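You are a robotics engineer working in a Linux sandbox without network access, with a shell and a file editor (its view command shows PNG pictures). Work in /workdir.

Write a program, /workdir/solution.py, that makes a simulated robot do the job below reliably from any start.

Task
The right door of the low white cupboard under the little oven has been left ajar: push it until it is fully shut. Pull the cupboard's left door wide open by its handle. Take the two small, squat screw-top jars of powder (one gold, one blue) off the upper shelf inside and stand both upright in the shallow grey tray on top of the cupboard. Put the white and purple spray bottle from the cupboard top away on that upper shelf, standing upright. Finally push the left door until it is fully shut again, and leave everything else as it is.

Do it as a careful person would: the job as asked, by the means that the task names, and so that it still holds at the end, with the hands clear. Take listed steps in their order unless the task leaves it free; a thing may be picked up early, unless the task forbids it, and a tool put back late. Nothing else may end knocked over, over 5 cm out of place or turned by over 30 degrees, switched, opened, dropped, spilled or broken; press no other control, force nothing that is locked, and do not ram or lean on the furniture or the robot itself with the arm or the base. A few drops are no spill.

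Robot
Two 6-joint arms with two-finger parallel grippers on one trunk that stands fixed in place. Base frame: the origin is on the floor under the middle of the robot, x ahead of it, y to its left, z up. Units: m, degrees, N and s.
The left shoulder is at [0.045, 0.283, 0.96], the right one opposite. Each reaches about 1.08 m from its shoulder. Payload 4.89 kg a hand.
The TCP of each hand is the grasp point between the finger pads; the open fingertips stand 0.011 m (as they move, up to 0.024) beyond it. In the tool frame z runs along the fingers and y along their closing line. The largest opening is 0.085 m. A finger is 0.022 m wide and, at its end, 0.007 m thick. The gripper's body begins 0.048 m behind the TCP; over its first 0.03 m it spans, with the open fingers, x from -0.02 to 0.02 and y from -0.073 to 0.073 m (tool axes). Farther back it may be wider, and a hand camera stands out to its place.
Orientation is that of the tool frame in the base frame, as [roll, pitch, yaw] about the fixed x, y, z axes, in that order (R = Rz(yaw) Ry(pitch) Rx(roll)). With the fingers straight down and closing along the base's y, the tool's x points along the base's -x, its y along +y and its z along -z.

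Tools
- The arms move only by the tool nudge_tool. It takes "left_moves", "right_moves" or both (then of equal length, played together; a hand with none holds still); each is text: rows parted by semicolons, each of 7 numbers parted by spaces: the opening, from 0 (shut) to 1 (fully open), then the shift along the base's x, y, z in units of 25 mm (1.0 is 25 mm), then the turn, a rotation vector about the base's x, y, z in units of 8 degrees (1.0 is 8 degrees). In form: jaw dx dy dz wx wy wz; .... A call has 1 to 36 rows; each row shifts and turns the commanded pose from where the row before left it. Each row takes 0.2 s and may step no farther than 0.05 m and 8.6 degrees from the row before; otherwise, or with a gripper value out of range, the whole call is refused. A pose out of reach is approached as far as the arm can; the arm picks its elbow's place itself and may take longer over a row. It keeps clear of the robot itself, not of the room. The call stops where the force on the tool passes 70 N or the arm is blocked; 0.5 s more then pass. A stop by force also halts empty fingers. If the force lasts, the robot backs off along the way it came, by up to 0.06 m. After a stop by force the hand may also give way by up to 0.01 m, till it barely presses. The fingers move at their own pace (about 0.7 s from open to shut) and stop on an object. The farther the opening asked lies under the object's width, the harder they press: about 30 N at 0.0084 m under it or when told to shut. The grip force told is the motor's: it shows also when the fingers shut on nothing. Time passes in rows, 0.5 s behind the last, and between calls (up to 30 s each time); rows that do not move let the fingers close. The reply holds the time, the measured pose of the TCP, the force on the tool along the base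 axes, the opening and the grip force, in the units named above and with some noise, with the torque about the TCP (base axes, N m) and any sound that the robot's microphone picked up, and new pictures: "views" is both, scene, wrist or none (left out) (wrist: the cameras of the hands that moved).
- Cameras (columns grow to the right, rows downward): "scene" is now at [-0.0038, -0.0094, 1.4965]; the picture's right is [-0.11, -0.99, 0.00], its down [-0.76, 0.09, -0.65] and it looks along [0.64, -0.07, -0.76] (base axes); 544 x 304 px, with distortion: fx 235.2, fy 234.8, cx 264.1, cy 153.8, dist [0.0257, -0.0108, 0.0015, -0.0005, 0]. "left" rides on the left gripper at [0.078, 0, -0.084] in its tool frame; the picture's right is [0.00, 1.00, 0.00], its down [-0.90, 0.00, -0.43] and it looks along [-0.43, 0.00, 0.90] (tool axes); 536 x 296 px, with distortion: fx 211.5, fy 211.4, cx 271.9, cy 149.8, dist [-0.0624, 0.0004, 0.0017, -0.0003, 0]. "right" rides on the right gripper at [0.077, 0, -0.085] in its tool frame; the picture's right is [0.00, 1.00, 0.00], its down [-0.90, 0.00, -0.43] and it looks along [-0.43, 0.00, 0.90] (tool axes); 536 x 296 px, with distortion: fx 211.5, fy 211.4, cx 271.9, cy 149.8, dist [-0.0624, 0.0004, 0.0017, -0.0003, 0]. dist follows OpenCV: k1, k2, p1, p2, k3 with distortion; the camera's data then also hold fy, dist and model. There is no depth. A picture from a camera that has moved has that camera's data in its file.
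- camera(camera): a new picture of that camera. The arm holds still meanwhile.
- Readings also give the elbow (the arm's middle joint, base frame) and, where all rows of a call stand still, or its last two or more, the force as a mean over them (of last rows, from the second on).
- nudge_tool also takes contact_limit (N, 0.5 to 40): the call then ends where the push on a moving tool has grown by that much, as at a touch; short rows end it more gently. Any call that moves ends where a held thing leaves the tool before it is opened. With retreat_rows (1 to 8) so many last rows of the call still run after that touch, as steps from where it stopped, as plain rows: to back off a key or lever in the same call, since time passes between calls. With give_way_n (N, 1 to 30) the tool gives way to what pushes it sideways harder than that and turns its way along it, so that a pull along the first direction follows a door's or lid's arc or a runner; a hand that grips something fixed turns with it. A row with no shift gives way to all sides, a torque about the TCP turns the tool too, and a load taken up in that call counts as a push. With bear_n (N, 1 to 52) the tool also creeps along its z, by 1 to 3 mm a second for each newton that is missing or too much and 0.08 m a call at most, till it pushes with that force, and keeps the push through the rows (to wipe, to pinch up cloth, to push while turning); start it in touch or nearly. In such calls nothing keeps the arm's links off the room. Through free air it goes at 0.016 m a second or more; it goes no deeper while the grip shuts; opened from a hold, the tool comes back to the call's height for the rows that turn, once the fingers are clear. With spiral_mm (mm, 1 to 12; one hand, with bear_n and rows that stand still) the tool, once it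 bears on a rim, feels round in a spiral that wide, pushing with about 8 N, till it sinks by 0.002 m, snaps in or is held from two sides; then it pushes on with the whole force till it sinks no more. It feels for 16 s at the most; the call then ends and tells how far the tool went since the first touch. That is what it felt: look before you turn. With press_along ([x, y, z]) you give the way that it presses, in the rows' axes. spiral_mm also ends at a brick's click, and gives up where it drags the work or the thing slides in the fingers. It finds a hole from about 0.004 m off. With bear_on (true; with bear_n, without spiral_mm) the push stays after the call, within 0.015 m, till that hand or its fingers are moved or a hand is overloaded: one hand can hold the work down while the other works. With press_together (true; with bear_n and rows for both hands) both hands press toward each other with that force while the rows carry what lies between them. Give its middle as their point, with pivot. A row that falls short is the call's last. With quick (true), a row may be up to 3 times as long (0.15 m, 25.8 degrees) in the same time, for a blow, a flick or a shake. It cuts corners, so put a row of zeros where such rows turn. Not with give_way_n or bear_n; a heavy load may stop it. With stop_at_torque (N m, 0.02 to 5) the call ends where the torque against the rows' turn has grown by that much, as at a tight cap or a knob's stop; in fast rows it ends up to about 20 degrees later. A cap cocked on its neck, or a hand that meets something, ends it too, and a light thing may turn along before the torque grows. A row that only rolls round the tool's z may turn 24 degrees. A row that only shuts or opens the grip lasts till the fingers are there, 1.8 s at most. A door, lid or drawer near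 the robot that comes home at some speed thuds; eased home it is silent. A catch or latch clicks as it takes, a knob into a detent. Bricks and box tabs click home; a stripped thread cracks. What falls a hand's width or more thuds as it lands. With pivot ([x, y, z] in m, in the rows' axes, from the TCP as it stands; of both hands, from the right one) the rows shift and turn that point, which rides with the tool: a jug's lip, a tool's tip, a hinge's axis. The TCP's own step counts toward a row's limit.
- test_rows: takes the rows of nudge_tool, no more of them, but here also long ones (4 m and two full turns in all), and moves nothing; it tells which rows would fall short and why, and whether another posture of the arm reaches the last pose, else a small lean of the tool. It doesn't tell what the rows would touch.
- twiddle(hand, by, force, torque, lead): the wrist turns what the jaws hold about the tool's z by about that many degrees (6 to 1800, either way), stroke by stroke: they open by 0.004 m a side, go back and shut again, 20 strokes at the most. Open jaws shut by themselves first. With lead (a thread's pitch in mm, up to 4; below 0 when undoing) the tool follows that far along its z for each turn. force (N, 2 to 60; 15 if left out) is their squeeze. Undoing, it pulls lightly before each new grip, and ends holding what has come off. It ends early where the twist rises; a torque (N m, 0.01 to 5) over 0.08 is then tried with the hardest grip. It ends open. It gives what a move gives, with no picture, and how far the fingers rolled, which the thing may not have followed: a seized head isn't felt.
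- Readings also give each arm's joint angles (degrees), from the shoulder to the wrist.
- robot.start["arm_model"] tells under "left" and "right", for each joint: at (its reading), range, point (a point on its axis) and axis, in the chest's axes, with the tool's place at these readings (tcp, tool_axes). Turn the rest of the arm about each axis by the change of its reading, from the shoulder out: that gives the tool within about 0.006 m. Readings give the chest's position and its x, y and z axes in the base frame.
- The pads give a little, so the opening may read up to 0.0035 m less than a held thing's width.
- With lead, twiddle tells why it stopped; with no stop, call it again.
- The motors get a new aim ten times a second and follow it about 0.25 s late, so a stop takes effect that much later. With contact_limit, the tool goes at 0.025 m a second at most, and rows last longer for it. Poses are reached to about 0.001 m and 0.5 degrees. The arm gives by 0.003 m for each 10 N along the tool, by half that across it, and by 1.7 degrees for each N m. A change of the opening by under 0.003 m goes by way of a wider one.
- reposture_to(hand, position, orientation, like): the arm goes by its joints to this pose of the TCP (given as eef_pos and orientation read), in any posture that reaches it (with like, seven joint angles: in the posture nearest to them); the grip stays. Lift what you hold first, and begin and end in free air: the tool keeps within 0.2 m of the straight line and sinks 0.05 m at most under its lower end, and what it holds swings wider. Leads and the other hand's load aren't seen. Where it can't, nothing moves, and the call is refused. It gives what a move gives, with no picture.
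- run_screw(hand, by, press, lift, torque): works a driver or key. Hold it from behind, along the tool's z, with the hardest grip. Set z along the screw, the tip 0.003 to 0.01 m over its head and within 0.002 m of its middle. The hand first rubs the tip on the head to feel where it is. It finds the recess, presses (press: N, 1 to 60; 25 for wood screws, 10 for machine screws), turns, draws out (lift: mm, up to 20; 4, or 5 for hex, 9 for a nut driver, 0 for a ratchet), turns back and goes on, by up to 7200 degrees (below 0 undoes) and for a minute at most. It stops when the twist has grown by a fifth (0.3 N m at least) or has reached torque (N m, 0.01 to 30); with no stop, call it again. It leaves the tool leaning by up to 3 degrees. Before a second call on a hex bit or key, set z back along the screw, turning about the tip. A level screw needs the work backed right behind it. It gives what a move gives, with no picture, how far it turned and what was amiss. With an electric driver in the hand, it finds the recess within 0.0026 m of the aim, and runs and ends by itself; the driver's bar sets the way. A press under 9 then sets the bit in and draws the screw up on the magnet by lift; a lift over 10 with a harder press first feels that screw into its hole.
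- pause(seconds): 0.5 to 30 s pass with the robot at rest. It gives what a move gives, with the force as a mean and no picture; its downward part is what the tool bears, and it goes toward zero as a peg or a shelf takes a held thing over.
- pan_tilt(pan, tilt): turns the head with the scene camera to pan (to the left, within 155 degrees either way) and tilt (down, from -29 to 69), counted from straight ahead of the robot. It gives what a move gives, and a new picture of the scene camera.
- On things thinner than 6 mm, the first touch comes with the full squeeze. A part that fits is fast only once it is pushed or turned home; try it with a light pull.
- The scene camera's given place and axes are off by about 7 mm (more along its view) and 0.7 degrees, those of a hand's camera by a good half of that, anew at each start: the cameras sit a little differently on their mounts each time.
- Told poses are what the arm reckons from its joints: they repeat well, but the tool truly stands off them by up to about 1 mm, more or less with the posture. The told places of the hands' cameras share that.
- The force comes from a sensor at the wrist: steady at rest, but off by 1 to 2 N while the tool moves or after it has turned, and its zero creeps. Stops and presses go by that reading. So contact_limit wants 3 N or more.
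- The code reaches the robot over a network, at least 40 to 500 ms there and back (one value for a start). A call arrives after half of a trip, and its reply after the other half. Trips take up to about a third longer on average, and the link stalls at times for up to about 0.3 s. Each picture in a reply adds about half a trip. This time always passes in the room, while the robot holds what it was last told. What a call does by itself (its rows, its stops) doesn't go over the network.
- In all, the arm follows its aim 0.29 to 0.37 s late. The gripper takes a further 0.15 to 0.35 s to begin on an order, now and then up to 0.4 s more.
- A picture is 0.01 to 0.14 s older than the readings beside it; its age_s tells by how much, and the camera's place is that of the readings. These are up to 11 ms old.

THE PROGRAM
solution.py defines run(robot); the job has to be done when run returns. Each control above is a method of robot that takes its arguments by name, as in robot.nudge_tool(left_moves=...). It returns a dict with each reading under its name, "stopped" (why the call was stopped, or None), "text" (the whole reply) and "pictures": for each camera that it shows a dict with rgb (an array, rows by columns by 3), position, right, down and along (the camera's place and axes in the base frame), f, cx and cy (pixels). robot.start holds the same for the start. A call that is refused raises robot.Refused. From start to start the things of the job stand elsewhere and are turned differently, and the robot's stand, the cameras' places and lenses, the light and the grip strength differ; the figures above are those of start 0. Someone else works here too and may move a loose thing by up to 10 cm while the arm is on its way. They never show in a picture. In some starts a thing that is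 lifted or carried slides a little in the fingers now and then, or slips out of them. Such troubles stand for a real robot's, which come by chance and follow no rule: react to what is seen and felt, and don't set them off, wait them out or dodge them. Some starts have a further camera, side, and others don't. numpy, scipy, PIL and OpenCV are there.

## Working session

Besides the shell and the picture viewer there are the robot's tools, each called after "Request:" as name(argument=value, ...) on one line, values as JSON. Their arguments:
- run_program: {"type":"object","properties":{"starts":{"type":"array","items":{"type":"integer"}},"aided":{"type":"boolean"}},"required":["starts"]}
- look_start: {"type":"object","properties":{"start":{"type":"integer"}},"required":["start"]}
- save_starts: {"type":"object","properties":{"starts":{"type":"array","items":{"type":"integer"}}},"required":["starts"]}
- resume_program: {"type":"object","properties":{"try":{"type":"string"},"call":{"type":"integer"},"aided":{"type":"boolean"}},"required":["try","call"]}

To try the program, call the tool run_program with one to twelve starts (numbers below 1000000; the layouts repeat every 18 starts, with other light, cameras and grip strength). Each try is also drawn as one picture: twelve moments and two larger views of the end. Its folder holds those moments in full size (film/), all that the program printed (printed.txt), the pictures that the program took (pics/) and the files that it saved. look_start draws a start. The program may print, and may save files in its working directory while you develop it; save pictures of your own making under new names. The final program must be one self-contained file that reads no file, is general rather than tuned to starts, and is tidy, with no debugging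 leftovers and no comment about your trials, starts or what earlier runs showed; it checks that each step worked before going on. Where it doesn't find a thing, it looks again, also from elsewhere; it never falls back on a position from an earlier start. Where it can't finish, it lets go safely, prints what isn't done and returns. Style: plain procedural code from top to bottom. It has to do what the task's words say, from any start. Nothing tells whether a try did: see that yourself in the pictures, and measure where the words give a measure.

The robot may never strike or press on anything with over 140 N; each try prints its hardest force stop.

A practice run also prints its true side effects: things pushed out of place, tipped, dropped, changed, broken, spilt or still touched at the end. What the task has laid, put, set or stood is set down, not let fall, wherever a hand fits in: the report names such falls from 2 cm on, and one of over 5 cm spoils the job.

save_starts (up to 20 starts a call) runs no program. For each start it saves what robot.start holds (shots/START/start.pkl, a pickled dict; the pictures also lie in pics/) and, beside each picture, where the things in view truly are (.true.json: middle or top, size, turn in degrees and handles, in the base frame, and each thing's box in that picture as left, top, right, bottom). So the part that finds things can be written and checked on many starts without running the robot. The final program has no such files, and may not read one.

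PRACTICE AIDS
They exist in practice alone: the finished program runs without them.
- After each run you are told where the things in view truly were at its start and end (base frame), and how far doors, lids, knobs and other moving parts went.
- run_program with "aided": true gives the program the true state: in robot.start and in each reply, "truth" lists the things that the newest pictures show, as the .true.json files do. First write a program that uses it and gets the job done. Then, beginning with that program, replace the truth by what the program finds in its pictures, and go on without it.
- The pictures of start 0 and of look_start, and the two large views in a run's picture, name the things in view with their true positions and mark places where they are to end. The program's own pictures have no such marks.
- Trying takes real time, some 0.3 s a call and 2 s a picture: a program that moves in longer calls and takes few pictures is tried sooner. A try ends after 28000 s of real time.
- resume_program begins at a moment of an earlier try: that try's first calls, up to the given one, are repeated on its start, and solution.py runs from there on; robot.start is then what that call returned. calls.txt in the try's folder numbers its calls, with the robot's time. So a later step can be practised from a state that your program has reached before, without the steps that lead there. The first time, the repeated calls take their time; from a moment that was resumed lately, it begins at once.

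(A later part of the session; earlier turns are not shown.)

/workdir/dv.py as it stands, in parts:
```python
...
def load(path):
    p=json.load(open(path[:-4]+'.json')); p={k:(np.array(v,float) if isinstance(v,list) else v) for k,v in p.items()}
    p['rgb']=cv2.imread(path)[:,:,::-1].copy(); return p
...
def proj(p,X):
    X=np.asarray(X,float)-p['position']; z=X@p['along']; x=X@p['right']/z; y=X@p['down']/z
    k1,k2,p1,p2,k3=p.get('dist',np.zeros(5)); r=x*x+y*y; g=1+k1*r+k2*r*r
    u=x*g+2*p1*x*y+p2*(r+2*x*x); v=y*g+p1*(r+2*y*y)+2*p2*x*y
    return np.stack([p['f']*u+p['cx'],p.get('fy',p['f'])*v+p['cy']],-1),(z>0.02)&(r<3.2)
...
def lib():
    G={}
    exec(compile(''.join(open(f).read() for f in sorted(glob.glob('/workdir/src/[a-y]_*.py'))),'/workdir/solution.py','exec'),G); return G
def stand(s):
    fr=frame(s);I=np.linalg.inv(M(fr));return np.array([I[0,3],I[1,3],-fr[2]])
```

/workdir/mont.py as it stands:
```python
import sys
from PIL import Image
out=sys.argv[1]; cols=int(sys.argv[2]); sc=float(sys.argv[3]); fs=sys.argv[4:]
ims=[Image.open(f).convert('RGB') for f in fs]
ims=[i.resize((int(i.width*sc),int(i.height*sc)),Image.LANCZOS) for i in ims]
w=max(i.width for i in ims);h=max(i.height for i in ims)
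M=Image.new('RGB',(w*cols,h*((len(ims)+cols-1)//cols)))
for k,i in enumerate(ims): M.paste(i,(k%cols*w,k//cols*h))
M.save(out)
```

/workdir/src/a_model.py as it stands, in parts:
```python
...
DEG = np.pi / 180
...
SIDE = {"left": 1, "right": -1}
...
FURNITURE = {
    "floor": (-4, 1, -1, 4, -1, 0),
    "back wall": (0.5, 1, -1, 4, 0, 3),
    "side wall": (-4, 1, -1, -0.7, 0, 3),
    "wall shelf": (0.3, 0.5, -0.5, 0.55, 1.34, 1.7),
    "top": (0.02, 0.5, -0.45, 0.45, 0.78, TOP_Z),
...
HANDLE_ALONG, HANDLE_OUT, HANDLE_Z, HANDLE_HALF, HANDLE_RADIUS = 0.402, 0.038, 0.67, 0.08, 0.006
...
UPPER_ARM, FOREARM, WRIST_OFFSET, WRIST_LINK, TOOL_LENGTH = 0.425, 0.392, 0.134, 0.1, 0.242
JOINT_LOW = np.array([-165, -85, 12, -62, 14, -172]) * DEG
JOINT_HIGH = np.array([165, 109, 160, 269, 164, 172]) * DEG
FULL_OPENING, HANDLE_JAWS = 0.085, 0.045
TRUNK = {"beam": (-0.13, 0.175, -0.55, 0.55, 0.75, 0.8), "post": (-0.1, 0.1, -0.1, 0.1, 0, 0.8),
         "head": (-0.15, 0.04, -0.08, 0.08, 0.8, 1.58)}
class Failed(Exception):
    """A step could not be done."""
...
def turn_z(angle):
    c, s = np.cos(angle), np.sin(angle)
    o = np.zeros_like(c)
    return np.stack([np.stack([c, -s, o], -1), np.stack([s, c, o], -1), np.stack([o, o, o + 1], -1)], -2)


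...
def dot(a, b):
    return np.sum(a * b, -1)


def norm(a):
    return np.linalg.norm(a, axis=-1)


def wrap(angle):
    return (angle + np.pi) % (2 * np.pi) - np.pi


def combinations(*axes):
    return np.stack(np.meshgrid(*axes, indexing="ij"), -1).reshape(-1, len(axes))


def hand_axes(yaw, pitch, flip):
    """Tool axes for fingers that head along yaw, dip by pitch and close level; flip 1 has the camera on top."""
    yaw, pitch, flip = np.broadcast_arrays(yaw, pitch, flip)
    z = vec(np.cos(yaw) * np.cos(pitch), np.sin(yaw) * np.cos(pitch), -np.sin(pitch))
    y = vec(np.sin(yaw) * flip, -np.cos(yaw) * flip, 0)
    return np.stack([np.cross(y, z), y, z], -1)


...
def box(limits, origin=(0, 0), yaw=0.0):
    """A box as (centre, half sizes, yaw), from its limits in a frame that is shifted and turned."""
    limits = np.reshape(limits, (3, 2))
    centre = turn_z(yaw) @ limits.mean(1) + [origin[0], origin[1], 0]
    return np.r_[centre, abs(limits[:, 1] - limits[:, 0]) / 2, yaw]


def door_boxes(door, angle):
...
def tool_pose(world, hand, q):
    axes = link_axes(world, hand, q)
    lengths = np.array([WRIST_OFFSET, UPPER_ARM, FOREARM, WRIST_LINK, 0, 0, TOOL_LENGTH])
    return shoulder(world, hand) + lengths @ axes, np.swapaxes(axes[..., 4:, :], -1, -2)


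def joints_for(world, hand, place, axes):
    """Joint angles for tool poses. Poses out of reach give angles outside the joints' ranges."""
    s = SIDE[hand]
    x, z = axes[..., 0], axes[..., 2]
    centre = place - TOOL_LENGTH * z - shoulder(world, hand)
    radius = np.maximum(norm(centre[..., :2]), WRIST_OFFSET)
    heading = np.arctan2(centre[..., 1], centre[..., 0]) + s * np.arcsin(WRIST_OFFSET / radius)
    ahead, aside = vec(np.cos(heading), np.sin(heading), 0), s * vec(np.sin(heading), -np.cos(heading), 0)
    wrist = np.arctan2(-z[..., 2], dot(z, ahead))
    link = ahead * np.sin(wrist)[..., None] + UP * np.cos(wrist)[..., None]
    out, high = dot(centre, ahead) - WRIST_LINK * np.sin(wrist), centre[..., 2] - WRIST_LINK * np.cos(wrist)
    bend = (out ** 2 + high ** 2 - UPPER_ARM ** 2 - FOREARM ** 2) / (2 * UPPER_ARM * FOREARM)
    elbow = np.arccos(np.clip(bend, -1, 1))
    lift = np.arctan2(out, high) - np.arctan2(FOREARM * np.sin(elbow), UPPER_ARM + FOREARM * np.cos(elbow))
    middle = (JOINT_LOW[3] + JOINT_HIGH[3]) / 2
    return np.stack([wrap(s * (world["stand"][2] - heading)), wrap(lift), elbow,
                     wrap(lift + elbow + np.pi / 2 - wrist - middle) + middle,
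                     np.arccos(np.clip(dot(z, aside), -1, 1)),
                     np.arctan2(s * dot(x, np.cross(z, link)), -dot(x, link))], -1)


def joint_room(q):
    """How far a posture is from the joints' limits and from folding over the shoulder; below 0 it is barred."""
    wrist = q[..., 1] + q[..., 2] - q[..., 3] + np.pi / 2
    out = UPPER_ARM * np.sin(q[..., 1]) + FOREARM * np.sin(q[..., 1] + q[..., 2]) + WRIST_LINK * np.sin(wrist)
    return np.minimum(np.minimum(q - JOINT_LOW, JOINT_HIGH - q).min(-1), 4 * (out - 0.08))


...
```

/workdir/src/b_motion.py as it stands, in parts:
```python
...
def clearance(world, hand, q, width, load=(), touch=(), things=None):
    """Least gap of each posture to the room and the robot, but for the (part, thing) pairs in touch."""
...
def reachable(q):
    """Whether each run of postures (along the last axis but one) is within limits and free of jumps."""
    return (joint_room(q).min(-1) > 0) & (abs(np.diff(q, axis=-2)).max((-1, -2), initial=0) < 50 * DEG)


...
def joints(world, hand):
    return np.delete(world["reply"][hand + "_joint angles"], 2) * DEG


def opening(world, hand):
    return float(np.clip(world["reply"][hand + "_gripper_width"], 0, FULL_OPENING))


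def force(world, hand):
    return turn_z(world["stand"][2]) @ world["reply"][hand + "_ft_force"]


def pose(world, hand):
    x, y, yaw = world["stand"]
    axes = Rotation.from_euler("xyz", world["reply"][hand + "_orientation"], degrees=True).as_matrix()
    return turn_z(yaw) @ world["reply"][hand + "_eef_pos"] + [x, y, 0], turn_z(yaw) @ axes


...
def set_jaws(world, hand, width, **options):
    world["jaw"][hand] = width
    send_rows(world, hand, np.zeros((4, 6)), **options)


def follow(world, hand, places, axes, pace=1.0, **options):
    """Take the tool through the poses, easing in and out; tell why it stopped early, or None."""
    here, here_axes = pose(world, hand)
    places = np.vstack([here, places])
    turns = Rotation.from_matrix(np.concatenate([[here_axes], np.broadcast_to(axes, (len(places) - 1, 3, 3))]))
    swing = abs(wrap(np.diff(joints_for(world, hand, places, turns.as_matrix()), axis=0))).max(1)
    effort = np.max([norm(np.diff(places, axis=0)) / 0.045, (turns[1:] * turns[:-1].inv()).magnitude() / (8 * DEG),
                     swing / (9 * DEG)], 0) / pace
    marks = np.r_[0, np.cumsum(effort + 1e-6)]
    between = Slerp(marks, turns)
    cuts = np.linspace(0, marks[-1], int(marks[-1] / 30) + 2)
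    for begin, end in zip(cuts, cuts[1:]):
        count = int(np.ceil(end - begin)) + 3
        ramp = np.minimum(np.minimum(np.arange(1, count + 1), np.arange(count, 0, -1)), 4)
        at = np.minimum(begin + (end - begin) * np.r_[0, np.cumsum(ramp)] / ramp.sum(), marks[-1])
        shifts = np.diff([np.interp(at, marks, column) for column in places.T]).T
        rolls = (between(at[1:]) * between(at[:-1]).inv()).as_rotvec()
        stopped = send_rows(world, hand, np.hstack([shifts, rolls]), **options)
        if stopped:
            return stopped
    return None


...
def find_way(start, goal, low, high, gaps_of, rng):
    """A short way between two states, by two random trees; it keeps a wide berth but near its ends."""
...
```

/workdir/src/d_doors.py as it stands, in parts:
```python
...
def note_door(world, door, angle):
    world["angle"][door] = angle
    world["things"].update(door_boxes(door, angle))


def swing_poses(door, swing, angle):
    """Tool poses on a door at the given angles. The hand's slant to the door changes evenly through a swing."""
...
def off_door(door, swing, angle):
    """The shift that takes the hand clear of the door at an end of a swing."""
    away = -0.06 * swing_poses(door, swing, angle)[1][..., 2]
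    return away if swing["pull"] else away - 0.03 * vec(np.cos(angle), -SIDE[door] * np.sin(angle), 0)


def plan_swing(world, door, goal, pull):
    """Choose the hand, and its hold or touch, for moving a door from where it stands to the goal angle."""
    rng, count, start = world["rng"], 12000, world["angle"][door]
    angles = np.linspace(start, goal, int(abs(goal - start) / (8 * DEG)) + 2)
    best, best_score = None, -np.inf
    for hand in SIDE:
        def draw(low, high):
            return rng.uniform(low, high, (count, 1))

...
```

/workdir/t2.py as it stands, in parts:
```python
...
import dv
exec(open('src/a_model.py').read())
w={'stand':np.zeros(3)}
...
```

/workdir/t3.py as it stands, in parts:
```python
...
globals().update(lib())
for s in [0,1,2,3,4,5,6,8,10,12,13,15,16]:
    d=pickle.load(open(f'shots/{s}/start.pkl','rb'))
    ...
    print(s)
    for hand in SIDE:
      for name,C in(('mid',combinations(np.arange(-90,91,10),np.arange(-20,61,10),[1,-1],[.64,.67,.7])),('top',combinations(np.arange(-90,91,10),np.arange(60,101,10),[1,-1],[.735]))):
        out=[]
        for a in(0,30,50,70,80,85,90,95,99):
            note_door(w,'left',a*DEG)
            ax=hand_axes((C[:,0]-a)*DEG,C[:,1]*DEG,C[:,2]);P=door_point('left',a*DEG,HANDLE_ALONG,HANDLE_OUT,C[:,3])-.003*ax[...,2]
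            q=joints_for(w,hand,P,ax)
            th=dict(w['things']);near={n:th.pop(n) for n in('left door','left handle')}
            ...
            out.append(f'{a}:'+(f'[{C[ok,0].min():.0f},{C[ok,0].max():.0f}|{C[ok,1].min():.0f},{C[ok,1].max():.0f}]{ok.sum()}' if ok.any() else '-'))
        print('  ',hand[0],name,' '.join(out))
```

```bash
cd /workdir; python3 - <<'E'
s=open('src/a_model.py').read()
s=s.replace('''def joints_for(world, hand, place, axes):
    """Joint angles for tool poses. Poses out of reach give angles outside the joints' ranges."""''','''def joints_for(world, hand, place, axes, branch):
    """Joint angles for tool poses, with the wrist bent to one side (branch 1) or the other (-1).

    Poses out of reach give angles outside the joints' ranges.
    """''')
s=s.replace("wrist = np.arctan2(-z[..., 2], dot(z, ahead))","wrist = np.arctan2(-branch * z[..., 2], branch * dot(z, ahead))")
s=s.replace("                     np.arccos(np.clip(dot(z, aside)","                     branch * np.arccos(np.clip(dot(z, aside)")
s=s.replace("-62, 14, -172","-62, -164, -172")
s=s.replace("FULL_OPENING, HANDLE","LEAST_WRIST_BEND = 15 * DEG\nFULL_OPENING, HANDLE")
open('src/a_model.py','w').write(s)
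s=open('t3.py').read()
s=s.replace("for hand in SIDE:\n","for hand,br in [(h,b) for h in SIDE for b in (1,-1)]:\n").replace("hand,P,ax)","hand,P,ax,br)").replace("hand[0],name","hand[0],br,name").replace("np.arange(-90,91,10),np.arange(60,101,10)","[0],np.arange(0,101,5)")
s=s.replace("[0,1,2,3,4,5,6,8,10,12,13,15,16]","[0,2,3,5,8,12,15,16]").replace("(0,30,50,70,80,85,90,95,99)","(0,25,50,70,80,90,95)").replace("        print('  ',hand[0]","        if sum('-'==o[-1] for o in out)<4: print('  ',hand[0]")
open('t3.py','w').write(s)
E
python3 t3.py
```

```text
0
   l 1 mid 0:[-60,40|-20,60]309 25:[-60,60|0,60]354 50:[-60,30|-20,60]135 70:[-60,10|-20,60]65 80:[-60,20|-20,60]57 90:[-20,40|-20,60]29 95:[30,50|-20,30]35
   l 1 top 0:[0,0|0,100]37 25:[0,0|5,100]20 50:[0,0|55,100]20 70:[0,0|70,100]14 80:[0,0|0,100]22 90:[0,0|40,100]20 95:[0,0|65,100]16
   l -1 mid 0:[-60,30|-20,60]336 25:[-60,60|-20,60]459 50:[-50,60|-20,60]193 70:[-50,60|0,60]80 80:[-50,50|0,60]69 90:[-20,50|-10,60]55 95:[30,50|0,60]47
   l -1 top 0:[0,0|0,60]24 25:[0,0|0,85]18 50:[0,0|15,100]36 70:[0,0|0,100]31 80:[0,0|0,100]30 90:[0,0|50,100]22 95:[0,0|65,100]16
   r 1 mid 0:[-60,40|-20,60]275 25:[-60,60|-10,60]332 50:[-60,50|20,60]78 70:[-60,-50|40,50]4 80:- 90:- 95:-
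2
   l 1 mid 0:[-60,40|0,60]261 25:[-60,60|-20,60]313 50:[-60,10|-20,60]197 70:[-60,40|-20,60]210 80:[-60,60|-20,60]263 90:[-20,70|-20,60]203 95:[30,70|-20,60]153
   l 1 top 0:[0,0|10,100]19 25:[0,0|50,100]22 50:[0,0|10,100]14 70:[0,0|0,100]38 80:[0,0|0,100]37 90:[0,0|40,100]26 95:[0,0|65,100]16
   l -1 mid 0:[-60,40|-20,60]368 25:[-60,60|-20,60]433 50:[-50,50|-20,60]174 70:[-50,50|-20,60]147 80:[-10,60|-20,60]191 90:[0,60|-20,60]122 95:[30,60|-20,60]89
   l -1 top 0:[0,0|0,70]15 25:[0,0|20,100]34 50:[0,0|0,100]40 70:[0,0|30,100]30 80:[0,0|0,100]26 90:[0,0|60,100]18 95:[0,0|65,100]16
3
   l 1 mid 0:- 25:[-60,30|10,60]150 50:[-50,30|-20,60]67 70:[-60,50|10,60]102 80:[-60,40|-20,60]106 90:[-20,60|-20,60]38 95:[30,60|-20,60]19
   l 1 top 0:- 25:[0,0|10,75]27 50:[0,0|0,100]16 70:[0,0|15,100]36 80:[0,0|10,100]38 90:[0,0|40,100]26 95:[0,0|65,100]16
   l -1 mid 0:- 25:[-60,0|-20,30]133 50:[-60,30|-20,60]173 70:[-50,50|-20,60]162 80:[-50,60|-20,60]172 90:[-20,60|-20,60]113 95:[30,60|-20,60]89
   l -1 top 0:- 25:[0,0|15,20]4 50:[0,0|0,70]15 70:[0,0|0,85]33 80:[0,0|0,95]39 90:[0,0|40,100]26 95:[0,0|65,100]16
   r 1 mid 0:[-60,40|-10,60]280 25:[-60,60|-20,60]336 50:[-60,70|-20,60]220 70:[-60,50|-20,60]180 80:[-60,50|10,60]124 90:[-20,50|40,60]17 95:[40,50|50,60]3
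   r 1 top 0:[0,0|0,100]33 25:[0,0|20,100]34 50:[0,0|35,100]28 70:[0,0|0,100]41 80:[0,0|5,100]39 90:[0,0|40,100]26 95:[0,0|65,100]16
   r -1 mid 0:[-60,40|-20,60]371 25:[-50,70|-20,60]439 50:[-50,60|-20,60]210 70:[-20,60|20,60]79 80:[0,60|40,60]46 90:[30,60|50,60]17 95:[40,50|60,60]4
   r -1 top 0:[0,0|0,70]24 25:[0,0|0,100]38 50:[0,0|20,100]34 70:[0,0|45,100]24 80:[0,0|65,100]16 90:[0,0|80,100]10 95:[0,0|85,100]8
5
   l 1 mid 0:[-60,40|-20,60]269 25:[-60,60|-20,60]307 50:[-60,0|-20,60]139 70:[-60,30|-20,60]170 80:[-60,60|-20,60]210 90:[-20,70|-20,60]194 95:[30,70|-20,60]153
   l 1 top 0:[0,0|5,100]32 25:[0,0|0,100]27 50:[0,0|85,100]8 70:[0,0|0,50]18 80:[0,0|0,75]27 90:[0,0|40,90]22 95:[0,0|65,100]16
   l -1 mid 0:[-60,40|-20,60]375 25:[-60,60|-20,60]424 50:[-50,60|0,60]115 70:[-50,40|-10,60]93 80:[-10,60|-20,60]155 90:[0,70|-20,60]128 95:[30,60|-20,60]92
   l -1 top 0:[0,0|0,70]24 25:[0,0|0,100]39 50:[0,0|40,100]26 70:[0,0|15,100]35 80:[0,0|35,100]28 90:[0,0|50,100]22 95:[0,0|65,100]16
8
   l 1 mid 0:[-60,40|-20,60]313 25:[-60,60|-20,60]290 50:[-60,30|-20,60]70 70:[-60,0|-20,60]37 80:[-60,10|-20,60]24 90:[-20,30|-20,60]10 95:[30,40|-20,-10]13
   l 1 top 0:[0,0|0,100]37 25:[0,0|10,100]32 50:[0,0|55,100]20 70:[0,0|85,100]8 80:[0,0|100,100]2 90:[0,0|40,40]2 95:-
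   l -1 mid 0:[-60,30|-20,60]344 25:[-60,60|-20,60]406 50:[-50,60|-20,60]113 70:[-50,50|0,60]46 80:[-50,20|0,60]26 90:[-20,30|-10,60]14 95:[30,40|-10,60]12
   l -1 top 0:[0,0|0,65]26 25:[0,0|0,90]30 50:[0,0|30,100]30 70:[0,0|40,100]26 80:[0,0|0,100]25 90:[0,0|55,100]20 95:[0,0|65,100]16
   r -1 top 0:[0,0|0,60]22 25:[0,0|15,100]35 50:[0,0|75,100]12 70:[0,0|100,100]2 80:- 90:- 95:-
12
   l 1 mid 0:[-60,40|-20,60]281 25:[-60,50|0,60]156 50:[-60,0|-20,60]16 70:[-60,-30|30,60]32 80:[-60,-40|40,60]14 90:- 95:-
   l 1 top 0:[0,0|0,100]37 25:[0,0|50,100]22 50:[0,0|55,100]10 70:[0,0|80,100]10 80:- 90:- 95:-
   l -1 mid 0:[-60,30|-20,60]294 25:[-60,50|-20,60]239 50:[-60,20|-20,60]79 70:[-50,-10|50,60]23 80:[-50,-10|60,60]6 90:[-20,-20|60,60]1 95:-
   l -1 top 0:[0,0|0,55]22 25:[0,0|40,85]20 50:[0,0|40,100]13 70:[0,0|80,100]10 80:- 90:- 95:-
   r 1 mid 0:[-60,40|-20,60]236 25:[-60,70|-20,60]157 50:[-60,-40|10,60]30 70:[-60,-60|30,40]3 80:- 90:- 95:-
   r -1 top 0:[0,0|0,65]22 25:[0,0|25,100]32 50:[0,0|70,100]14 70:[0,0|100,100]2 80:- 90:- 95:-
15
   l 1 mid 0:[-60,40|-20,60]325 25:[-60,60|-20,60]386 50:[-60,60|-20,60]325 70:[-60,60|-20,60]275 80:[-60,60|-20,60]285 90:[-20,70|-20,60]214 95:[30,70|-20,60]171
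   l 1 top 0:[0,0|0,100]33 25:[0,0|10,100]35 50:[0,0|35,100]28 70:[0,0|0,100]40 80:[0,0|0,100]40 90:[0,0|40,100]26 95:[0,0|65,100]16
   l -1 mid 0:[-60,30|-20,60]357 25:[-60,60|-20,60]486 50:[-50,70|-20,60]339 70:[-50,60|-20,60]206 80:[-40,70|-20,60]207 90:[-20,70|-20,60]164 95:[30,60|-20,60]123
   l -1 top 0:[0,0|0,65]22 25:[0,0|0,90]33 50:[0,0|0,100]41 70:[0,0|20,100]32 80:[0,0|0,100]23 90:[0,0|55,100]20 95:[0,0|65,100]16
   r 1 top 0:[0,0|0,90]34 25:[0,0|15,100]36 50:[0,0|65,100]16 70:[0,0|95,100]4 80:- 90:- 95:-
16
   l 1 mid 0:[-60,40|-20,60]287 25:[-60,60|0,60]273 50:[-60,50|-20,60]52 70:[-60,-30|30,60]43 80:[-60,-30|40,60]18 90:[20,20|-20,-20]4 95:[30,30|-20,-20]4
   l 1 top 0:[0,0|0,100]37 25:[0,0|5,100]36 50:[0,0|55,100]20 70:[0,0|75,100]12 80:[0,0|90,100]6 90:- 95:-
   l -1 mid 0:[-60,30|-20,60]312 25:[-60,60|-20,60]354 50:[-50,50|-20,60]116 70:[-50,50|40,60]50 80:[-50,30|50,60]20 90:[-20,30|0,60]8 95:[30,30|-10,10]4
   l -1 top 0:[0,0|0,60]24 25:[0,0|0,85]31 50:[0,0|30,100]30 70:[0,0|35,100]28 80:[0,0|45,100]24 90:[0,0|50,100]22 95:[0,0|65,100]16
   r 1 mid 0:[-60,40|0,60]244 25:[-60,60|-20,60]259 50:[-60,-30|10,60]49 70:[-60,-60|30,40]3 80:[-60,-60|40,40]2 90:- 95:-
   r -1 top 0:[0,0|0,65]23 25:[0,0|5,100]40 50:[0,0|65,100]16 70:[0,0|95,100]4 80:- 90:- 95:-
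```

```bash
cd /workdir; cat > ed.py <<'E'
def rep(f,a,b,n=1):
    f='/workdir/src/'+f; s=open(f).read()
    assert s.count(a)>=1,(f,a)
    assert n==0 or s.count(a)==n,(f,a,s.count(a))
    open(f,'w').write(s.replace(a,b))
def fn(f,name,new):
    """replace a top-level function"""
    import re
    f='/workdir/src/'+f; s=open(f).read()
    m=re.search(r'^def '+name+r'\(.*?(?=^\n*(def |# ---|\Z))',s,re.S|re.M); assert m,name
    open(f,'w').write(s[:m.start()]+new.strip('\n')+'\n'+s[m.end():])
E
python3 - <<'E'
from ed import *
rep('a_model.py','''    return np.minimum(np.minimum(q - JOINT_LOW, JOINT_HIGH - q).min(-1), 4 * (out - 0.08))''','''    return np.min([(q - JOINT_LOW).min(-1), (JOINT_HIGH - q).min(-1), 4 * (out - 0.08),
                   abs(q[..., 4]) - LEAST_WRIST_BEND], 0)''')
rep('a_model.py',"from the joints' limits and from folding over the shoulder;","from the joints' limits and from singular postures;")
rep('a_model.py','''"wall shelf": (0.3, 0.5, -0.5, 0.55, 1.34, 1.7)''','''"wall shelf": (0.3, 0.5, -0.5, 0.6, 1.22, 1.7)''')
rep('b_motion.py','''    swing = abs(wrap(np.diff(joints_for(world, hand, places, turns.as_matrix()), axis=0))).max(1)''','''    q = joints_for(world, hand, places, turns.as_matrix(), np.sign(joints(world, hand)[4]))
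    swing = abs(wrap(np.diff(q, axis=0))).max(1)''')
fn('b_motion.py','travel','''
def flip_wrist(world, hand, goal):
    """Bend the wrist over to its other side, in free air on the way to a posture."""
    start, rng = joints(world, hand), world["rng"]
    options = start + rng.uniform(0, 1, (600, 1)) * (goal - start) + rng.normal(0, 0.4, (600, 6)) * rng.uniform(0, 1, (600, 1))
    options = np.repeat(options[:, None], 2, 1)
    options[..., 4] = np.sign([start[4], goal[4]]) * 20 * DEG
    gap = clearance(world, hand, options, opening(world, hand)).min(1)
    detour = norm(options[:, 0] - start) + norm(options[:, 1] - goal)
    before, after = options[np.argmax(np.minimum(gap, 0.08) - 0.01 * detour - (joint_room(options).min(1) < 0.05))]
    travel(world, hand, before)
    place, axes = tool_pose({"stand": np.zeros(3)}, hand, after)
    world["reply"] = world["robot"].reposture_to(
        hand=hand, position=place.tolist(), like=np.insert(after / DEG, 2, 0).tolist(),
        orientation=Rotation.from_matrix(axes).as_euler("xyz", degrees=True).tolist())
    if abs(joints(world, hand) - after).max() > 6 * DEG:
        raise Failed(f"the {hand} wrist did not bend over")


def travel(world, hand, goal):
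    """Take an empty hand to a posture, round whatever is in the way."""
    if goal[4] * joints(world, hand)[4] < 0:
        flip_wrist(world, hand, goal)
    scale = np.array([0.8, 0.8, 0.6, 0.3, 0.25, 0.1])
    low, high = JOINT_LOW.copy(), JOINT_HIGH.copy()
    (low if goal[4] > 0 else high)[4] = np.sign(goal[4]) * LEAST_WRIST_BEND
    way = find_way(joints(world, hand) * scale, goal * scale, low * scale, high * scale,
                   lambda states: clearance(world, hand, states / scale, opening(world, hand)), world["rng"])
    if way is None:
        raise Failed(f"the {hand} arm finds no free way")
    stopped = follow(world, hand, *tool_pose(world, hand, way[1:] / scale))
    if stopped or abs(joints(world, hand) - goal).max() > 6 * DEG:
        raise Failed(f"the {hand} arm did not arrive ({stopped})")
''')
fn('d_doors.py','plan_swing','''
def draw_swings(rng, pull, count=15000):
    """Random ways to hold a handle or to touch a door, each with how much it is liked."""
    def draw(low, high):
        return rng.uniform(low, high, (count, 1))

    on_top = pull & (draw(0, 1) < 0.2)
    steepest = np.where(on_top, 100, 60 if pull else 88) * DEG
    slant, pitch = draw(-65, 65) * DEG * ~on_top, draw(0, 1) * steepest
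    slant_change = (draw(-72, 72) * DEG - slant) * draw(0, 1) ** 0.5 * ~on_top
    pitch_change = (draw(0, 1) * steepest - pitch) * (draw(0, 1) < 0.4)
    along = draw(0.25, 0.42)
    if pull:
        z = np.where(on_top, HANDLE_Z + 0.063, HANDLE_Z + draw(-0.02, 0.03))
        liking = -0.008 * abs(slant_change) - 0.02 * abs(pitch_change) - 0.005 * slant ** 2
    else:
        z = draw(0.6, 0.775)
        liking = 0.05 * along - 0.008 * (slant + slant_change) ** 2 - 0.005 * (pitch + pitch_change) ** 2
    return {"slant": slant, "slant change": slant_change, "pitch": pitch, "pitch change": pitch_change, "along": along,
            "z": z, "flip": np.sign(draw(-1, 1)), "branch": np.sign(draw(-1, 1))}, liking[:, 0]


def plan_swing(world, door, goal, pull):
    """Choose the hand, and its hold or touch, for moving a door from where it stands to the goal angle."""
    start = world["angle"][door]
    angles = np.r_[start, np.linspace(start, goal, int(abs(goal - start) / (6 * DEG)) + 2), goal]
    touch = [("tip", door + " handle"), ("finger", door + " handle")] if pull else [("tip", door + " door")]
    best, best_score = None, -np.inf
    for hand in SIDE:
        options, score = draw_swings(world["rng"], pull)
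        swing = {"hand": hand, "pull": pull, "from": start, "to": goal, **options}
        places, axes = swing_poses(door, swing, angles)
        places[:, [0, -1]] += off_door(door, swing, np.array([start, goal]))
        q = joints_for(world, hand, places, axes, swing["branch"])
        score += (0.08 * np.minimum(joint_room(q).min(1), 0.15) - 0.002 * abs(np.diff(q, axis=1)).max(2).sum(1)
                  - 0.002 * (swing["branch"][:, 0] * joints(world, hand)[4] < 0))
        kept = np.nonzero(reachable(q))[0]
        gap = np.full(len(kept), 0.02)
        for step, angle in sorted(enumerate(angles), key=lambda pair: -pair[1]):
            things = {**world["things"], **door_boxes(door, angle)}
            near = {name: things.pop(name) for name in (door + " door", door + " handle")}
            width = (HANDLE_JAWS if angle == start else LOOSE_JAWS if angle == goal else 2 * HANDLE_RADIUS) * pull
            gap = np.minimum(gap, clearance(world, hand, q[kept, step], width, things=things) - 0.005)
            kept, gap = kept[gap > 0], gap[gap > 0]
            gap = np.minimum(gap, 4 * clearance(world, hand, q[kept, step], width, touch=touch, things=near))
            kept, gap = kept[gap > 0], gap[gap > 0]
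        if len(kept) and (score[kept] + gap).max() > best_score:
            pick = np.argmax(score[kept] + gap)
            best_score = score[kept[pick]] + gap[pick]
            best = {**swing, **{name: values[kept[pick], 0] for name, values in options.items()}, "gap": gap[pick]}
    return best
''')
rep('a_model.py',"FULL_OPENING, HANDLE_JAWS = 0.085, 0.045","FULL_OPENING, HANDLE_JAWS, LOOSE_JAWS = 0.085, 0.04, 0.024")
E
cat > t3.py <<'E'
from dv import *
import dv,time
globals().update(lib())
for s in [0,1,2,3,4,5,6,8,10,12,13,15,16]:
    d=pickle.load(open(f'shots/{s}/start.pkl','rb'))
    w={'stand':dv.stand(s),'reply':d,'things':{n:box(l) for n,l in FURNITURE.items()},'angle':{},'load':{'left':(),'right':()},'rng':np.random.default_rng(0)}
    for h in SIDE: d[h+'_joint angles']=[-10,-30,0,70,40,90,0]
    note_door(w,'left',0.);note_door(w,'right',0*DEG)
    for g in (94,90,85,80,75,70):
        t=time.time();b=plan_swing(w,'left',g*DEG,True)
        if b: break
    print(s,g,b and (b['hand'],[round(b[k]/DEG) for k in('slant','slant change','pitch','pitch change')],np.array([b[k] for k in('flip','branch','z','gap')])),round(time.time()-t,1))
E
python3 t3.py
cat > t4.py <<'E'
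from dv import *
from scipy import ndimage
# beam front edge: best x at assumed z
for c in('scene','side'):
  out=[]
  for s in range(18):
    try:p=load(f'shots/{s}/pics/000_{c}.png')
    except: continue
    g=p['rgb'].astype(float);g=(g[...,0]-g[...,2])
    xs=np.arange(.12,.22,.001);X=np.stack(np.broadcast_arrays(xs[:,None],np.linspace(-.25,.25,50),.797),-1);uv,ok=proj(p,X)
    ok=((uv>=0)&(uv<np.array(g.shape[::-1])-1)).all((0,2))
    if ok.sum()<10: continue
    v=ndimage.map_coordinates(g,[uv[:,ok,1],uv[:,ok,0]],order=1).mean(1);out.append(xs[np.argmax(ndimage.gaussian_filter1d(v,3,order=1))])
  print(c,np.array(out),np.median(out))
E
python3 t4.py
```

```text
0 94 ('left', [0, 0, 57, 23], array([ 1.   , -1.   ,  0.733,  0.018])) 1.2
1 94 ('left', [0, 0, 86, 0], array([-1.    ,  1.    ,  0.733 ,  0.0198])) 1.9
2 94 ('left', [0, 0, 60, 25], array([ 1.    , -1.    ,  0.733 ,  0.0199])) 1.2
3 94 ('right', [0, 0, 85, 0], array([-1.    ,  1.    ,  0.733 ,  0.0199])) 1.2
4 94 ('left', [0, 0, 85, 0], array([-1.    ,  1.    ,  0.733 ,  0.0199])) 1.9
5 94 ('left', [0, 0, 60, 25], array([ 1.    , -1.    ,  0.733 ,  0.0199])) 1.0
6 94 ('left', [0, 0, 85, 0], array([-1.    ,  1.    ,  0.733 ,  0.0199])) 1.9
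8 94 ('left', [0, 0, 62, 21], array([ 1.    , -1.    ,  0.733 ,  0.0189])) 0.9
10 94 ('right', [0, 0, 85, 0], array([-1.    ,  1.    ,  0.733 ,  0.0199])) 1.3
12 85 ('left', [-29, -1, 60, 0], array([ 1.    , -1.    ,  0.698 ,  0.0058])) 0.7
13 94 ('left', [0, 0, 64, 15], array([ 1.    , -1.    ,  0.733 ,  0.0174])) 1.1
15 94 ('left', [0, 0, 85, 0], array([-1.    ,  1.    ,  0.733 ,  0.0199])) 2.0
16 94 ('left', [0, 0, 57, 23], array([ 1.   , -1.   ,  0.733,  0.018])) 0.8
scene [0.165 0.172 0.175 0.16  0.16  0.155 0.162 0.168 0.167 0.172 0.159 0.159 0.153 0.168 0.167] 0.16500000000000004
side [0.175 0.19  0.17  0.166 0.184 0.166 0.159 0.157 0.185 0.163 0.165 0.158] 0.16600000000000004
```

```bash
cd /workdir; sed -i 's/"beam": (-0.13, 0.175/"beam": (-0.13, 0.17/' src/a_model.py
cat > src/z_explore.py <<'E'

def rep(w,h,tag):
    print(tag,np.round(pose(w,h)[0],4),'F',np.round(force(w,h),1),'M',w['reply'][h+'_moment'],w['reply'][h+'_gripper_width'],w['reply'][h+'_finger_force'],w['reply']['stopped'],[ (k,v) for k,v in w['reply'].items() if 'sound' in k or 'hear' in k])

def run(robot):
    T={t['name']:t for t in (robot.start['truth'] if isinstance(robot.start['truth'],list) else robot.start['truth']['things'])}
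    a=np.array(T['left cupboard door']['pivot'][:2]); b=np.array(T['right cupboard door']['pivot'][:2])
    d=a-b; yaw=np.arctan2(-d[0],d[1]); c=(a+b)/2
    st=-turn_z(-yaw)@np.r_[c,0]; st[2]=-yaw
    w={'robot':robot,'stand':st,'reply':robot.start,'things':{n:box(l) for n,l in FURNITURE.items()},'angle':{},'load':{'left':(),'right':()},'rng':np.random.default_rng(0),'jaw':{'left':.085,'right':.085}}
    w['things']['stuff']=box((.02,.45,.15,.45,.8,.98))
    note_door(w,'left',0.);note_door(w,'right',20*DEG)
    PARK=np.array([-10,-25,85,60,90,0])*DEG
    for h in SIDE: travel(w,h,PARK)
    sw=plan_swing(w,'right',0.,False);print(sw);h=sw['hand']
    P,A=swing_poses('right',sw,np.array(20*DEG))
    set_jaws(w,h,0)
    travel(w,h,joints_for(w,h,P+off_door('right',sw,np.array(20*DEG)),A,sw['branch']))
    print(w['reply']['text'], list(w['reply']))
    follow(w,h,P[None],A,.3);rep(w,h,'at')
    for a0,a1 in((20,12),(12,6),(6,3),(3,1),(1,-2),(-2,-2.1)):
        follow(w,h,*swing_poses('right',sw,np.linspace(a0,a1,5)[1:]*DEG),.3,contact_limit=15);rep(w,h,a1)
    print(swing_poses('right',sw,np.array(0.))[0],w['reply']['text'])
    P,A=swing_poses('right',sw,np.array(0.))
    follow(w,h,(P+off_door('right',sw,np.array(0.)))[None],A,.5);rep(w,h,P+off_door('right',sw,np.array(0.)))
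    note_door(w,'right',0.)
    travel(w,h,PARK)
    for g in (94,90,85,80,75,70):
        sw=plan_swing(w,'left',g*DEG,True)
        if sw: break
    print(sw);h=sw['hand']
    P,A=swing_poses('left',sw,np.array(0.))
    set_jaws(w,h,HANDLE_JAWS)
    travel(w,h,joints_for(w,h,P+off_door('left',sw,np.array(0.)),A,sw['branch']))
    robot.camera(camera=h)
    follow(w,h,P[None],A,.3,contact_limit=10);rep(w,h,'at')
    set_jaws(w,h,0);rep(w,h,'grip')
    robot.camera(camera=h)
    an=[0,1,2,4,10,20,35,50,65,80,g]
    for a0,a1 in zip(an,an[1:]):
        follow(w,h,*swing_poses('left',sw,np.linspace(a0,a1,15)[1:]*DEG),.3);rep(w,h,a1)
    set_jaws(w,h,LOOSE_JAWS);rep(w,h,'loose')
    P,A=swing_poses('left',sw,np.array(g*DEG))
    follow(w,h,(P+off_door('left',sw,np.array(g*DEG)))[None],A,.3)
    note_door(w,'left',g*DEG)
    travel(w,h,PARK)
    v=turn_z(-st[2])@(np.array([.1,.2,0])-[st[0],st[1],0])
    robot.pan_tilt(pan=np.arctan2(v[1],v[0])/DEG,tilt=45)
    for target,dist,pit in(((.15,.22,.47),.42,40),((.15,.22,.47),.3,25),((.15,.1,.47),.25,50)):
        best=None
        for h in SIDE:
            C=combinations(np.arange(-20,21,10)*DEG,[1,-1],[1,-1])
            A=hand_axes(C[:,0],(pit-25.5*C[:,1])*DEG,C[:,1])
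            P=np.array(target)-dist*A@[-.43,0,.9]-A@[.078,0,-.084]
            q=joints_for(w,h,P,A,C[:,2]);g=np.minimum(clearance(w,h,q,.085),.03)-.01*abs(C[:,0])-(joint_room(q)<0)
            if best is None or g.max()>best[0]+.002: best=(g.max(),h,q[np.argmax(g)])
        if best[0]>.01:
            h=best[1];set_jaws(w,h,.085);travel(w,h,best[2]);r=robot.camera(camera=h)
    t=r['truth'];t=t if isinstance(t,list) else t['things']
    for x in t:
        print(x['name'],np.round(turn_z(st[2])@x.get('centre',x.get('top'))+[st[0],st[1],0],3),x.get('size'),x.get('yaw'),x.get('now'))
E
cat > build.sh <<'E'
#!/bin/bash
cd /workdir; cat src/[a-y]_*.py "$@" > solution.py; python3 -m py_compile solution.py
E
chmod +x build.sh; ./build.sh src/z_explore.py
```

```text
(no output)
```

Request:
run_program(starts=[0], aided=true)

```text
start 0: the program ran to its end; ended at 132 s after 48 calls; force stops 0; side effects: none; picture: runs/003_start0/film.png
truly, at the start (base frame, m): right cupboard door middle [0.674, -0.365, 0.441], turned to 20.0 degrees (shut 0.0, open 108.0); left cupboard door middle [0.751, 0.094, 0.441], turned to 0.0 degrees (shut 0.0, open 108.0); drying tray middle [0.986, 0.245, 0.811], turned -103.0 degrees; mould release spray middle [0.8, 0.236, 0.87], turned 46.0 degrees; clay oven door middle [0.852, -0.301, 0.943], turned to -0.0 degrees (shut 0.0, open 88.0); spray button middle [0.8, 0.236, 0.954], slid to -0.0 (shut 0.0, open 0.007); clay oven temperature dial middle [0.838, -0.522, 0.992], turned to 0.0 degrees (shut 0.0, open 270.0); clay oven timer dial middle [0.838, -0.522, 0.894], turned to 0.0 degrees (shut 0.0, open 270.0); cordless glue gun middle [0.503, 0.545, 0.766], turned -70.0 degrees; glue gun trigger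 middle [0.51, 0.553, 0.766], turned to -0.0 degrees (shut 0.0, open 20.0)
truly, at the end (base frame, m): right cupboard door middle [0.751, -0.354, 0.441], turned to -0.0 degrees (shut 0.0, open 108.0); left cupboard door middle [0.518, 0.337, 0.441], turned to 97.0 degrees (shut 0.0, open 108.0); jar of gold mica middle [0.792, 0.03, 0.47], turned -90.0 degrees; drying tray middle [0.986, 0.245, 0.811], turned -103.0 degrees; mould release spray middle [0.8, 0.236, 0.87], turned 46.0 degrees; top cupboard shelf top [0.999, -0.13, 0.449], turned -90.0 degrees; gold mica jar lid middle [0.792, 0.03, 0.49], turned -90.0 degrees; blue mica jar lid middle [0.792, 0.13, 0.49], turned -90.0 degrees; safety goggles middle [0.861, -0.23, 0.486], turned -90.0 degrees; rubber gloves middle [1.078, -0.253, 0.457], turned -90.0 degrees; funnel middle [0.899, -0.44, 0.511], turned -90.0 degrees
truly, parts that move: right cupboard door turns from 0 (shut) to 108 (open) degrees: 20 at the start, 0 to 20 on the way, -0 at the end; left cupboard door turns from 0 (shut) to 108 (open) degrees: 0 at the start, 0 to 97 on the way, 97 at the end; clay oven door turns from 0 (shut) to 88 (open) degrees: -0 at the start, -0 to -0 on the way, -0 at the end; spray button slides from 0 (shut) to 7 (open) mm: -0 at the start, -0 to -0 on the way, -0 at the end; clay oven temperature dial turns from 0 (shut) to 270 (open) degrees: 0 at the start, 0 to 0 on the way, 0 at the end; clay oven timer dial turns from 0 (shut) to 270 (open) degrees: 0 at the start, 0 to 0 on the way, 0 at the end; glue gun trigger turns from 0 (shut) to 20 (open) degrees: -0 at the start, -0 to -0 on the way, -0 at the end; top steel cabinet drawer slides from 0 (shut) to 315 (open) mm: 0 at the start, 0 to 0 on the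 way, 0 at the end
s line, as far along as the tool got
[-0.10829838 -0.11105346  0.78049393] [-0.1075 -0.1112  0.7812] F [ 0.1  0.2 -0.2] M [0.0, -0.04, -0.05] 0.0 24.7 None []
{'hand': 'left', 'pull': True, 'from': 0.0, 'to': 1.6406094968746698, 'slant': np.float64(-0.0), 'slant change': np.float64(0.0), 'pitch': np.float64(0.7532848103592963), 'pitch change': np.float64(0.7908535694818989), 'along': np.float64(0.33270604586423597), 'z': np.float64(0.7330000000000001), 'flip': np.float64(1.0), 'branch': np.float64(-1.0), 'gap': np.float64(0.02)}
at [-0.0395  0.047   0.7347] F [ 0.3 -0.8  0.2] M [0.07, 0.07, 0.08] 0.04 0.0 None []
grip [-0.0396  0.0475  0.7349] F [-0.7  2.2 -0.4] M [-0.14, 0.04, -0.06] 0.0115 29.6 None []
1 [-0.0448  0.0479  0.7349] F [7.1 5.  0.1] M [-0.03, -0.17, 0.01] 0.0115 30.1 None []
2 [-0.0527  0.049   0.7349] F [10.7  4.1  0.7] M [0.08, -0.08, 0.0] 0.0115 30.0 None []
4 [-0.068   0.0513  0.7351] F [9.3 8.5 0.4] M [0.01, -0.06, -0.01] 0.0115 29.4 None []
10 [-0.1113  0.0613  0.735 ] F [ 4.2 14.5  0.3] M [0.16, -0.19, -0.02] 0.0115 29.5 None []
20 [-0.1734  0.0849  0.735 ] F [ 8.5 15.4 -0.2] M [0.27, -0.2, 0.05] 0.0115 30.2 None []
35 [-0.2613  0.1422  0.7348] F [15.1 16.7 -3.1] M [0.16, -0.13, -0.06] 0.0115 29.9 None []
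50 [-0.3301  0.2175  0.7345] F [21.8 14.9 -8.3] M [0.03, -0.31, -0.12] 0.0115 29.9 None []
65 [-0.3789  0.3124  0.734 ] F [ 27.2   8.4 -12.6] M [-0.05, -0.23, -0.3] 0.0115 30.2 None []
80 [-0.4013  0.4151  0.7329] F [ 30.9   0.3 -21.6] M [-0.06, -0.12, -0.26] 0.0115 30.4 None []
94 [-0.3976  0.5136  0.7329] F [ 36.2  -7.  -29.8] M [-0.52, 0.07, -0.39] 0.0115 29.8 None []
loose [-0.3975  0.5136  0.7329] F [ 2.5  0.4 -0.5] M [-0.08, 0.35, 0.02] 0.024 0.0 None []
right cupboard door [ 0.009 -0.224  0.441] None None -0.0
left cupboard door [-0.224  0.468  0.441] None None 97.0
jar of gold mica [0.05 0.16 0.47] [0.042, 0.042, 0.043] -90.0 None
drying tray [0.244 0.375 0.811] [0.18, 0.11, 0.022] -103.0 None
jar of blue mica [0.05 0.26 0.47] [0.042, 0.042, 0.043] -90.0 None
mould release spray [0.058 0.366 0.87 ] [0.044, 0.044, 0.14] 46.0 None
top cupboard shelf [0.257 0.    0.449] [0.856, 0.444] -90.0 None
gold mica jar lid [0.05 0.16 0.49] [0.041, 0.041, 0.011] -90.0 None
blue mica jar lid [0.05 0.26 0.49] [0.041, 0.041, 0.011] -90.0 None
safety goggles [ 0.119 -0.1    0.486] [0.164, 0.159, 0.076] -90.0 None
rubber gloves [ 0.336 -0.123  0.457] [0.31, 0.146, 0.017] -90.0 None
funnel [ 0.157 -0.31   0.511] [0.135, 0.115, 0.125] -90.0 None
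```

```bash
cd /workdir; head -c 4200 runs/003_start0/printed.txt; ls runs/003_start0 runs/003_start0/pics; cut -c1-150 runs/003_start0/calls.txt | head -8; python3 mont.py v/a.png 2 1.5 runs/003_start0/pics/0[0-9][1-9]*.png
```

```text
{'hand': 'right', 'pull': False, 'from': 0.3490658503988659, 'to': 0.0, 'slant': np.float64(0.3402886875292419), 'slant change': np.float64(0.050508243777210866), 'pitch': np.float64(0.7450013380665561), 'pitch change': np.float64(-0.3515609401159584), 'along': np.float64(0.36699950599889786), 'z': np.float64(0.7482909966684463), 'flip': np.float64(-1.0), 'branch': np.float64(1.0), 'gap': np.float64(0.02)}
time_s: 18.8
left_eef_pos: [0.3389, 0.3331, 1.2993]
left_orientation: [179.9, 0.2, -170.0]
left_ft_force: [-0.6, 0.2, 0.0]
left_moment: [-0.02, -0.08, -0.02]
left_gripper_width: 0.0852
left_finger_force: 0.0
left_joint angles: [-9.9, -25.1, 0.0, 85.0, 60.1, 90.1, 0.2]
left_elbow: [-0.1159, 0.3821, 1.3451]
right_eef_pos: [0.5316, -0.2868, 0.8054]
right_orientation: [179.9, 47.4, -140.7]
right_ft_force: [-1.5, -2.6, -3.0]
right_moment: [0.47, -0.25, 0.01]
right_gripper_width: 0.0
right_finger_force: 24.2
right_joint angles: [-20.2, 33.9, 0.0, 148.7, 211.5, 50.6, -49.0]
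right_elbow: [0.2849, -0.4949, 1.313]
right joints allow a turn about the tool's z of: [220.0, -120.0]
chest position: [-0.0001, 0.0002, 0.9601]
chest axes: [[1.0, 0.0, 0.0], [0.0, 1.0, -0.0001], [0.0, 0.0001, 1.0]]
head pan, tilt: [-6.5, 49.6] ['stopped', 'text', 'time_s', 'left_eef_pos', 'left_orientation', 'left_ft_force', 'left_moment', 'left_gripper_width', 'left_finger_force', 'left_joint angles', 'left_elbow', 'right_eef_pos', 'right_orientation', 'right_ft_force', 'right_moment', 'right_gripper_width', 'right_finger_force', 'right_joint angles', 'right_elbow', "right joints allow a turn about the tool's z of", 'chest position', 'chest axes', 'head pan, tilt', 'truth', 'pictures']
at [-0.1479 -0.1186  0.7651] F [-2.  -2.6 -2.9] M [0.45, -0.31, -0.03] 0.0 24.0 None []
12 [-0.1007 -0.1013  0.7617] F [ 0.3 -0.5 -0.4] M [0.03, 0.04, 0.06] 0.0 24.5 None []
6 [-0.0648 -0.0945  0.7595] F [ 0.2  0.3 -0.1] M [-0.03, 0.01, -0.03] 0.0 23.9 None [('heard', 'click')]
3 [-0.0461 -0.091   0.7586] F [ 0.   0.1 -0.1] M [0.01, 0.0, 0.0] 0.0 24.5 None []
1 [-0.0336 -0.0904  0.7571] F [ 0.4 -0.4 -0.2] M [0.03, -0.01, 0.06] 0.0 24.3 None []
-2 [-0.0256 -0.0904  0.758 ] F [-2.   0.1  0.1] M [-0.02, 0.0, 0.0] 0.0 24.0 stopped in row 5 (right hand): the force on the tool changed by as much as was asked; the commanded pose now lies on the row's line, as far along as the tool got []
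-2.1 [-0.0258 -0.0897  0.7583] F [-1.8 -0.3 -0.4] M [0.01, 0.04, 0.02] 0.0 23.9 stopped in row 4 (right hand): the force on the tool changed by as much as was asked; the commanded pose now lies on the row's line, as far along as the tool got []
[-0.02706067 -0.0899442   0.75749183] time_s: 34.2
left_eef_pos: [0.3389, 0.3331, 1.2993]
left_orientation: [179.9, 0.1, -170.0]
left_ft_force: [-1.2, 0.6, -0.4]
left_moment: [-0.06, -0.17, -0.01]
left_gripper_width: 0.0852
left_finger_force: 0.1
left_joint angles: [-9.9, -25.1, 0.0, 85.0, 60.1, 90.1, 0.1]
left_elbow: [-0.1159, 0.3821, 1.3451]
right_eef_pos: [0.7162, -0.2202, 0.7583]
right_orientation: [179.9, 67.3, -159.9]
right_ft_force: [-1.8, -0.3, -0.4]
right_moment: [0.01, 0.04, 0.02]
right_gripper_width: 0.0
right_finger_force: 23.9
right_joint angles: [-1.5, 63.2, 0.0, 113.4, 242.4, 70.1, -8.7]
right_elbow: [0.4391, -0.4231, 1.1519]
right joints allow a turn about the tool's z of: [180.0, -160.0]
chest position: [-0.0001, 0.0001, 0.9601]
chest axes: [[1.0, 0.0, 0.0], [0.0, 1.0, 0.0], [0.0, 0.0, 1.0]]
head pan, tilt: [-6.5, 49.6]
stopped in row 4 (right hand): the force on the tool changed by as much as was asked; the commanded pose now lies on the row's line, as far along as the tool got
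[-0.10829838 -0.11105346  0.78049393] [-0.1075 -0.1112  0.7812] F [ 0.1  0.2 -0.2] M [0.0, -0.04, -0.05] 0.0 24.7 None []
{'hand': 'left', 'pull': True, 'from': 0.0, 'to': 1.6406094968746698, 'slant': np.float64(-0.0), 'slant change': np.float64(0.0), 'pitch': np.float64(0.7532848103592963), 'pitch change': np.float64(0.7908535694818989), 'along': np.float64(0.33270604586423597), 'z': np.float64(0.7330000000000001), 'flip': np.float64(1.0), 'branch': np.float64(-1.0), 'gap': np.float64(0.02)}
at [-0.0395  0.047   0.7347] F [ 0.3 -0.8  0.2] M [0.07, 0.07, 0.08] 0.04 0runs/003_start0:
calls.txt
film
film.png
pics
printed.txt
solution.py

runs/003_start0/pics:
000_left.json
000_left.png
000_right.json
000_right.png
000_scene.json
000_scene.png
027_left.json
027_left.png
031_left.json
031_left.png
053_scene.json
053_scene.png
060_left.json
060_left.png
063_left.json
063_left.png
067_left.json
067_left.png
1 3.0 s nudge_tool
2 6.2 s nudge_tool
3 13.1 s nudge_tool
4 18.8 s nudge_tool
5 21.6 s nudge_tool
6 24.8 s nudge_tool
7 27.3 s nudge_tool
8 29.2 s nudge_tool
```

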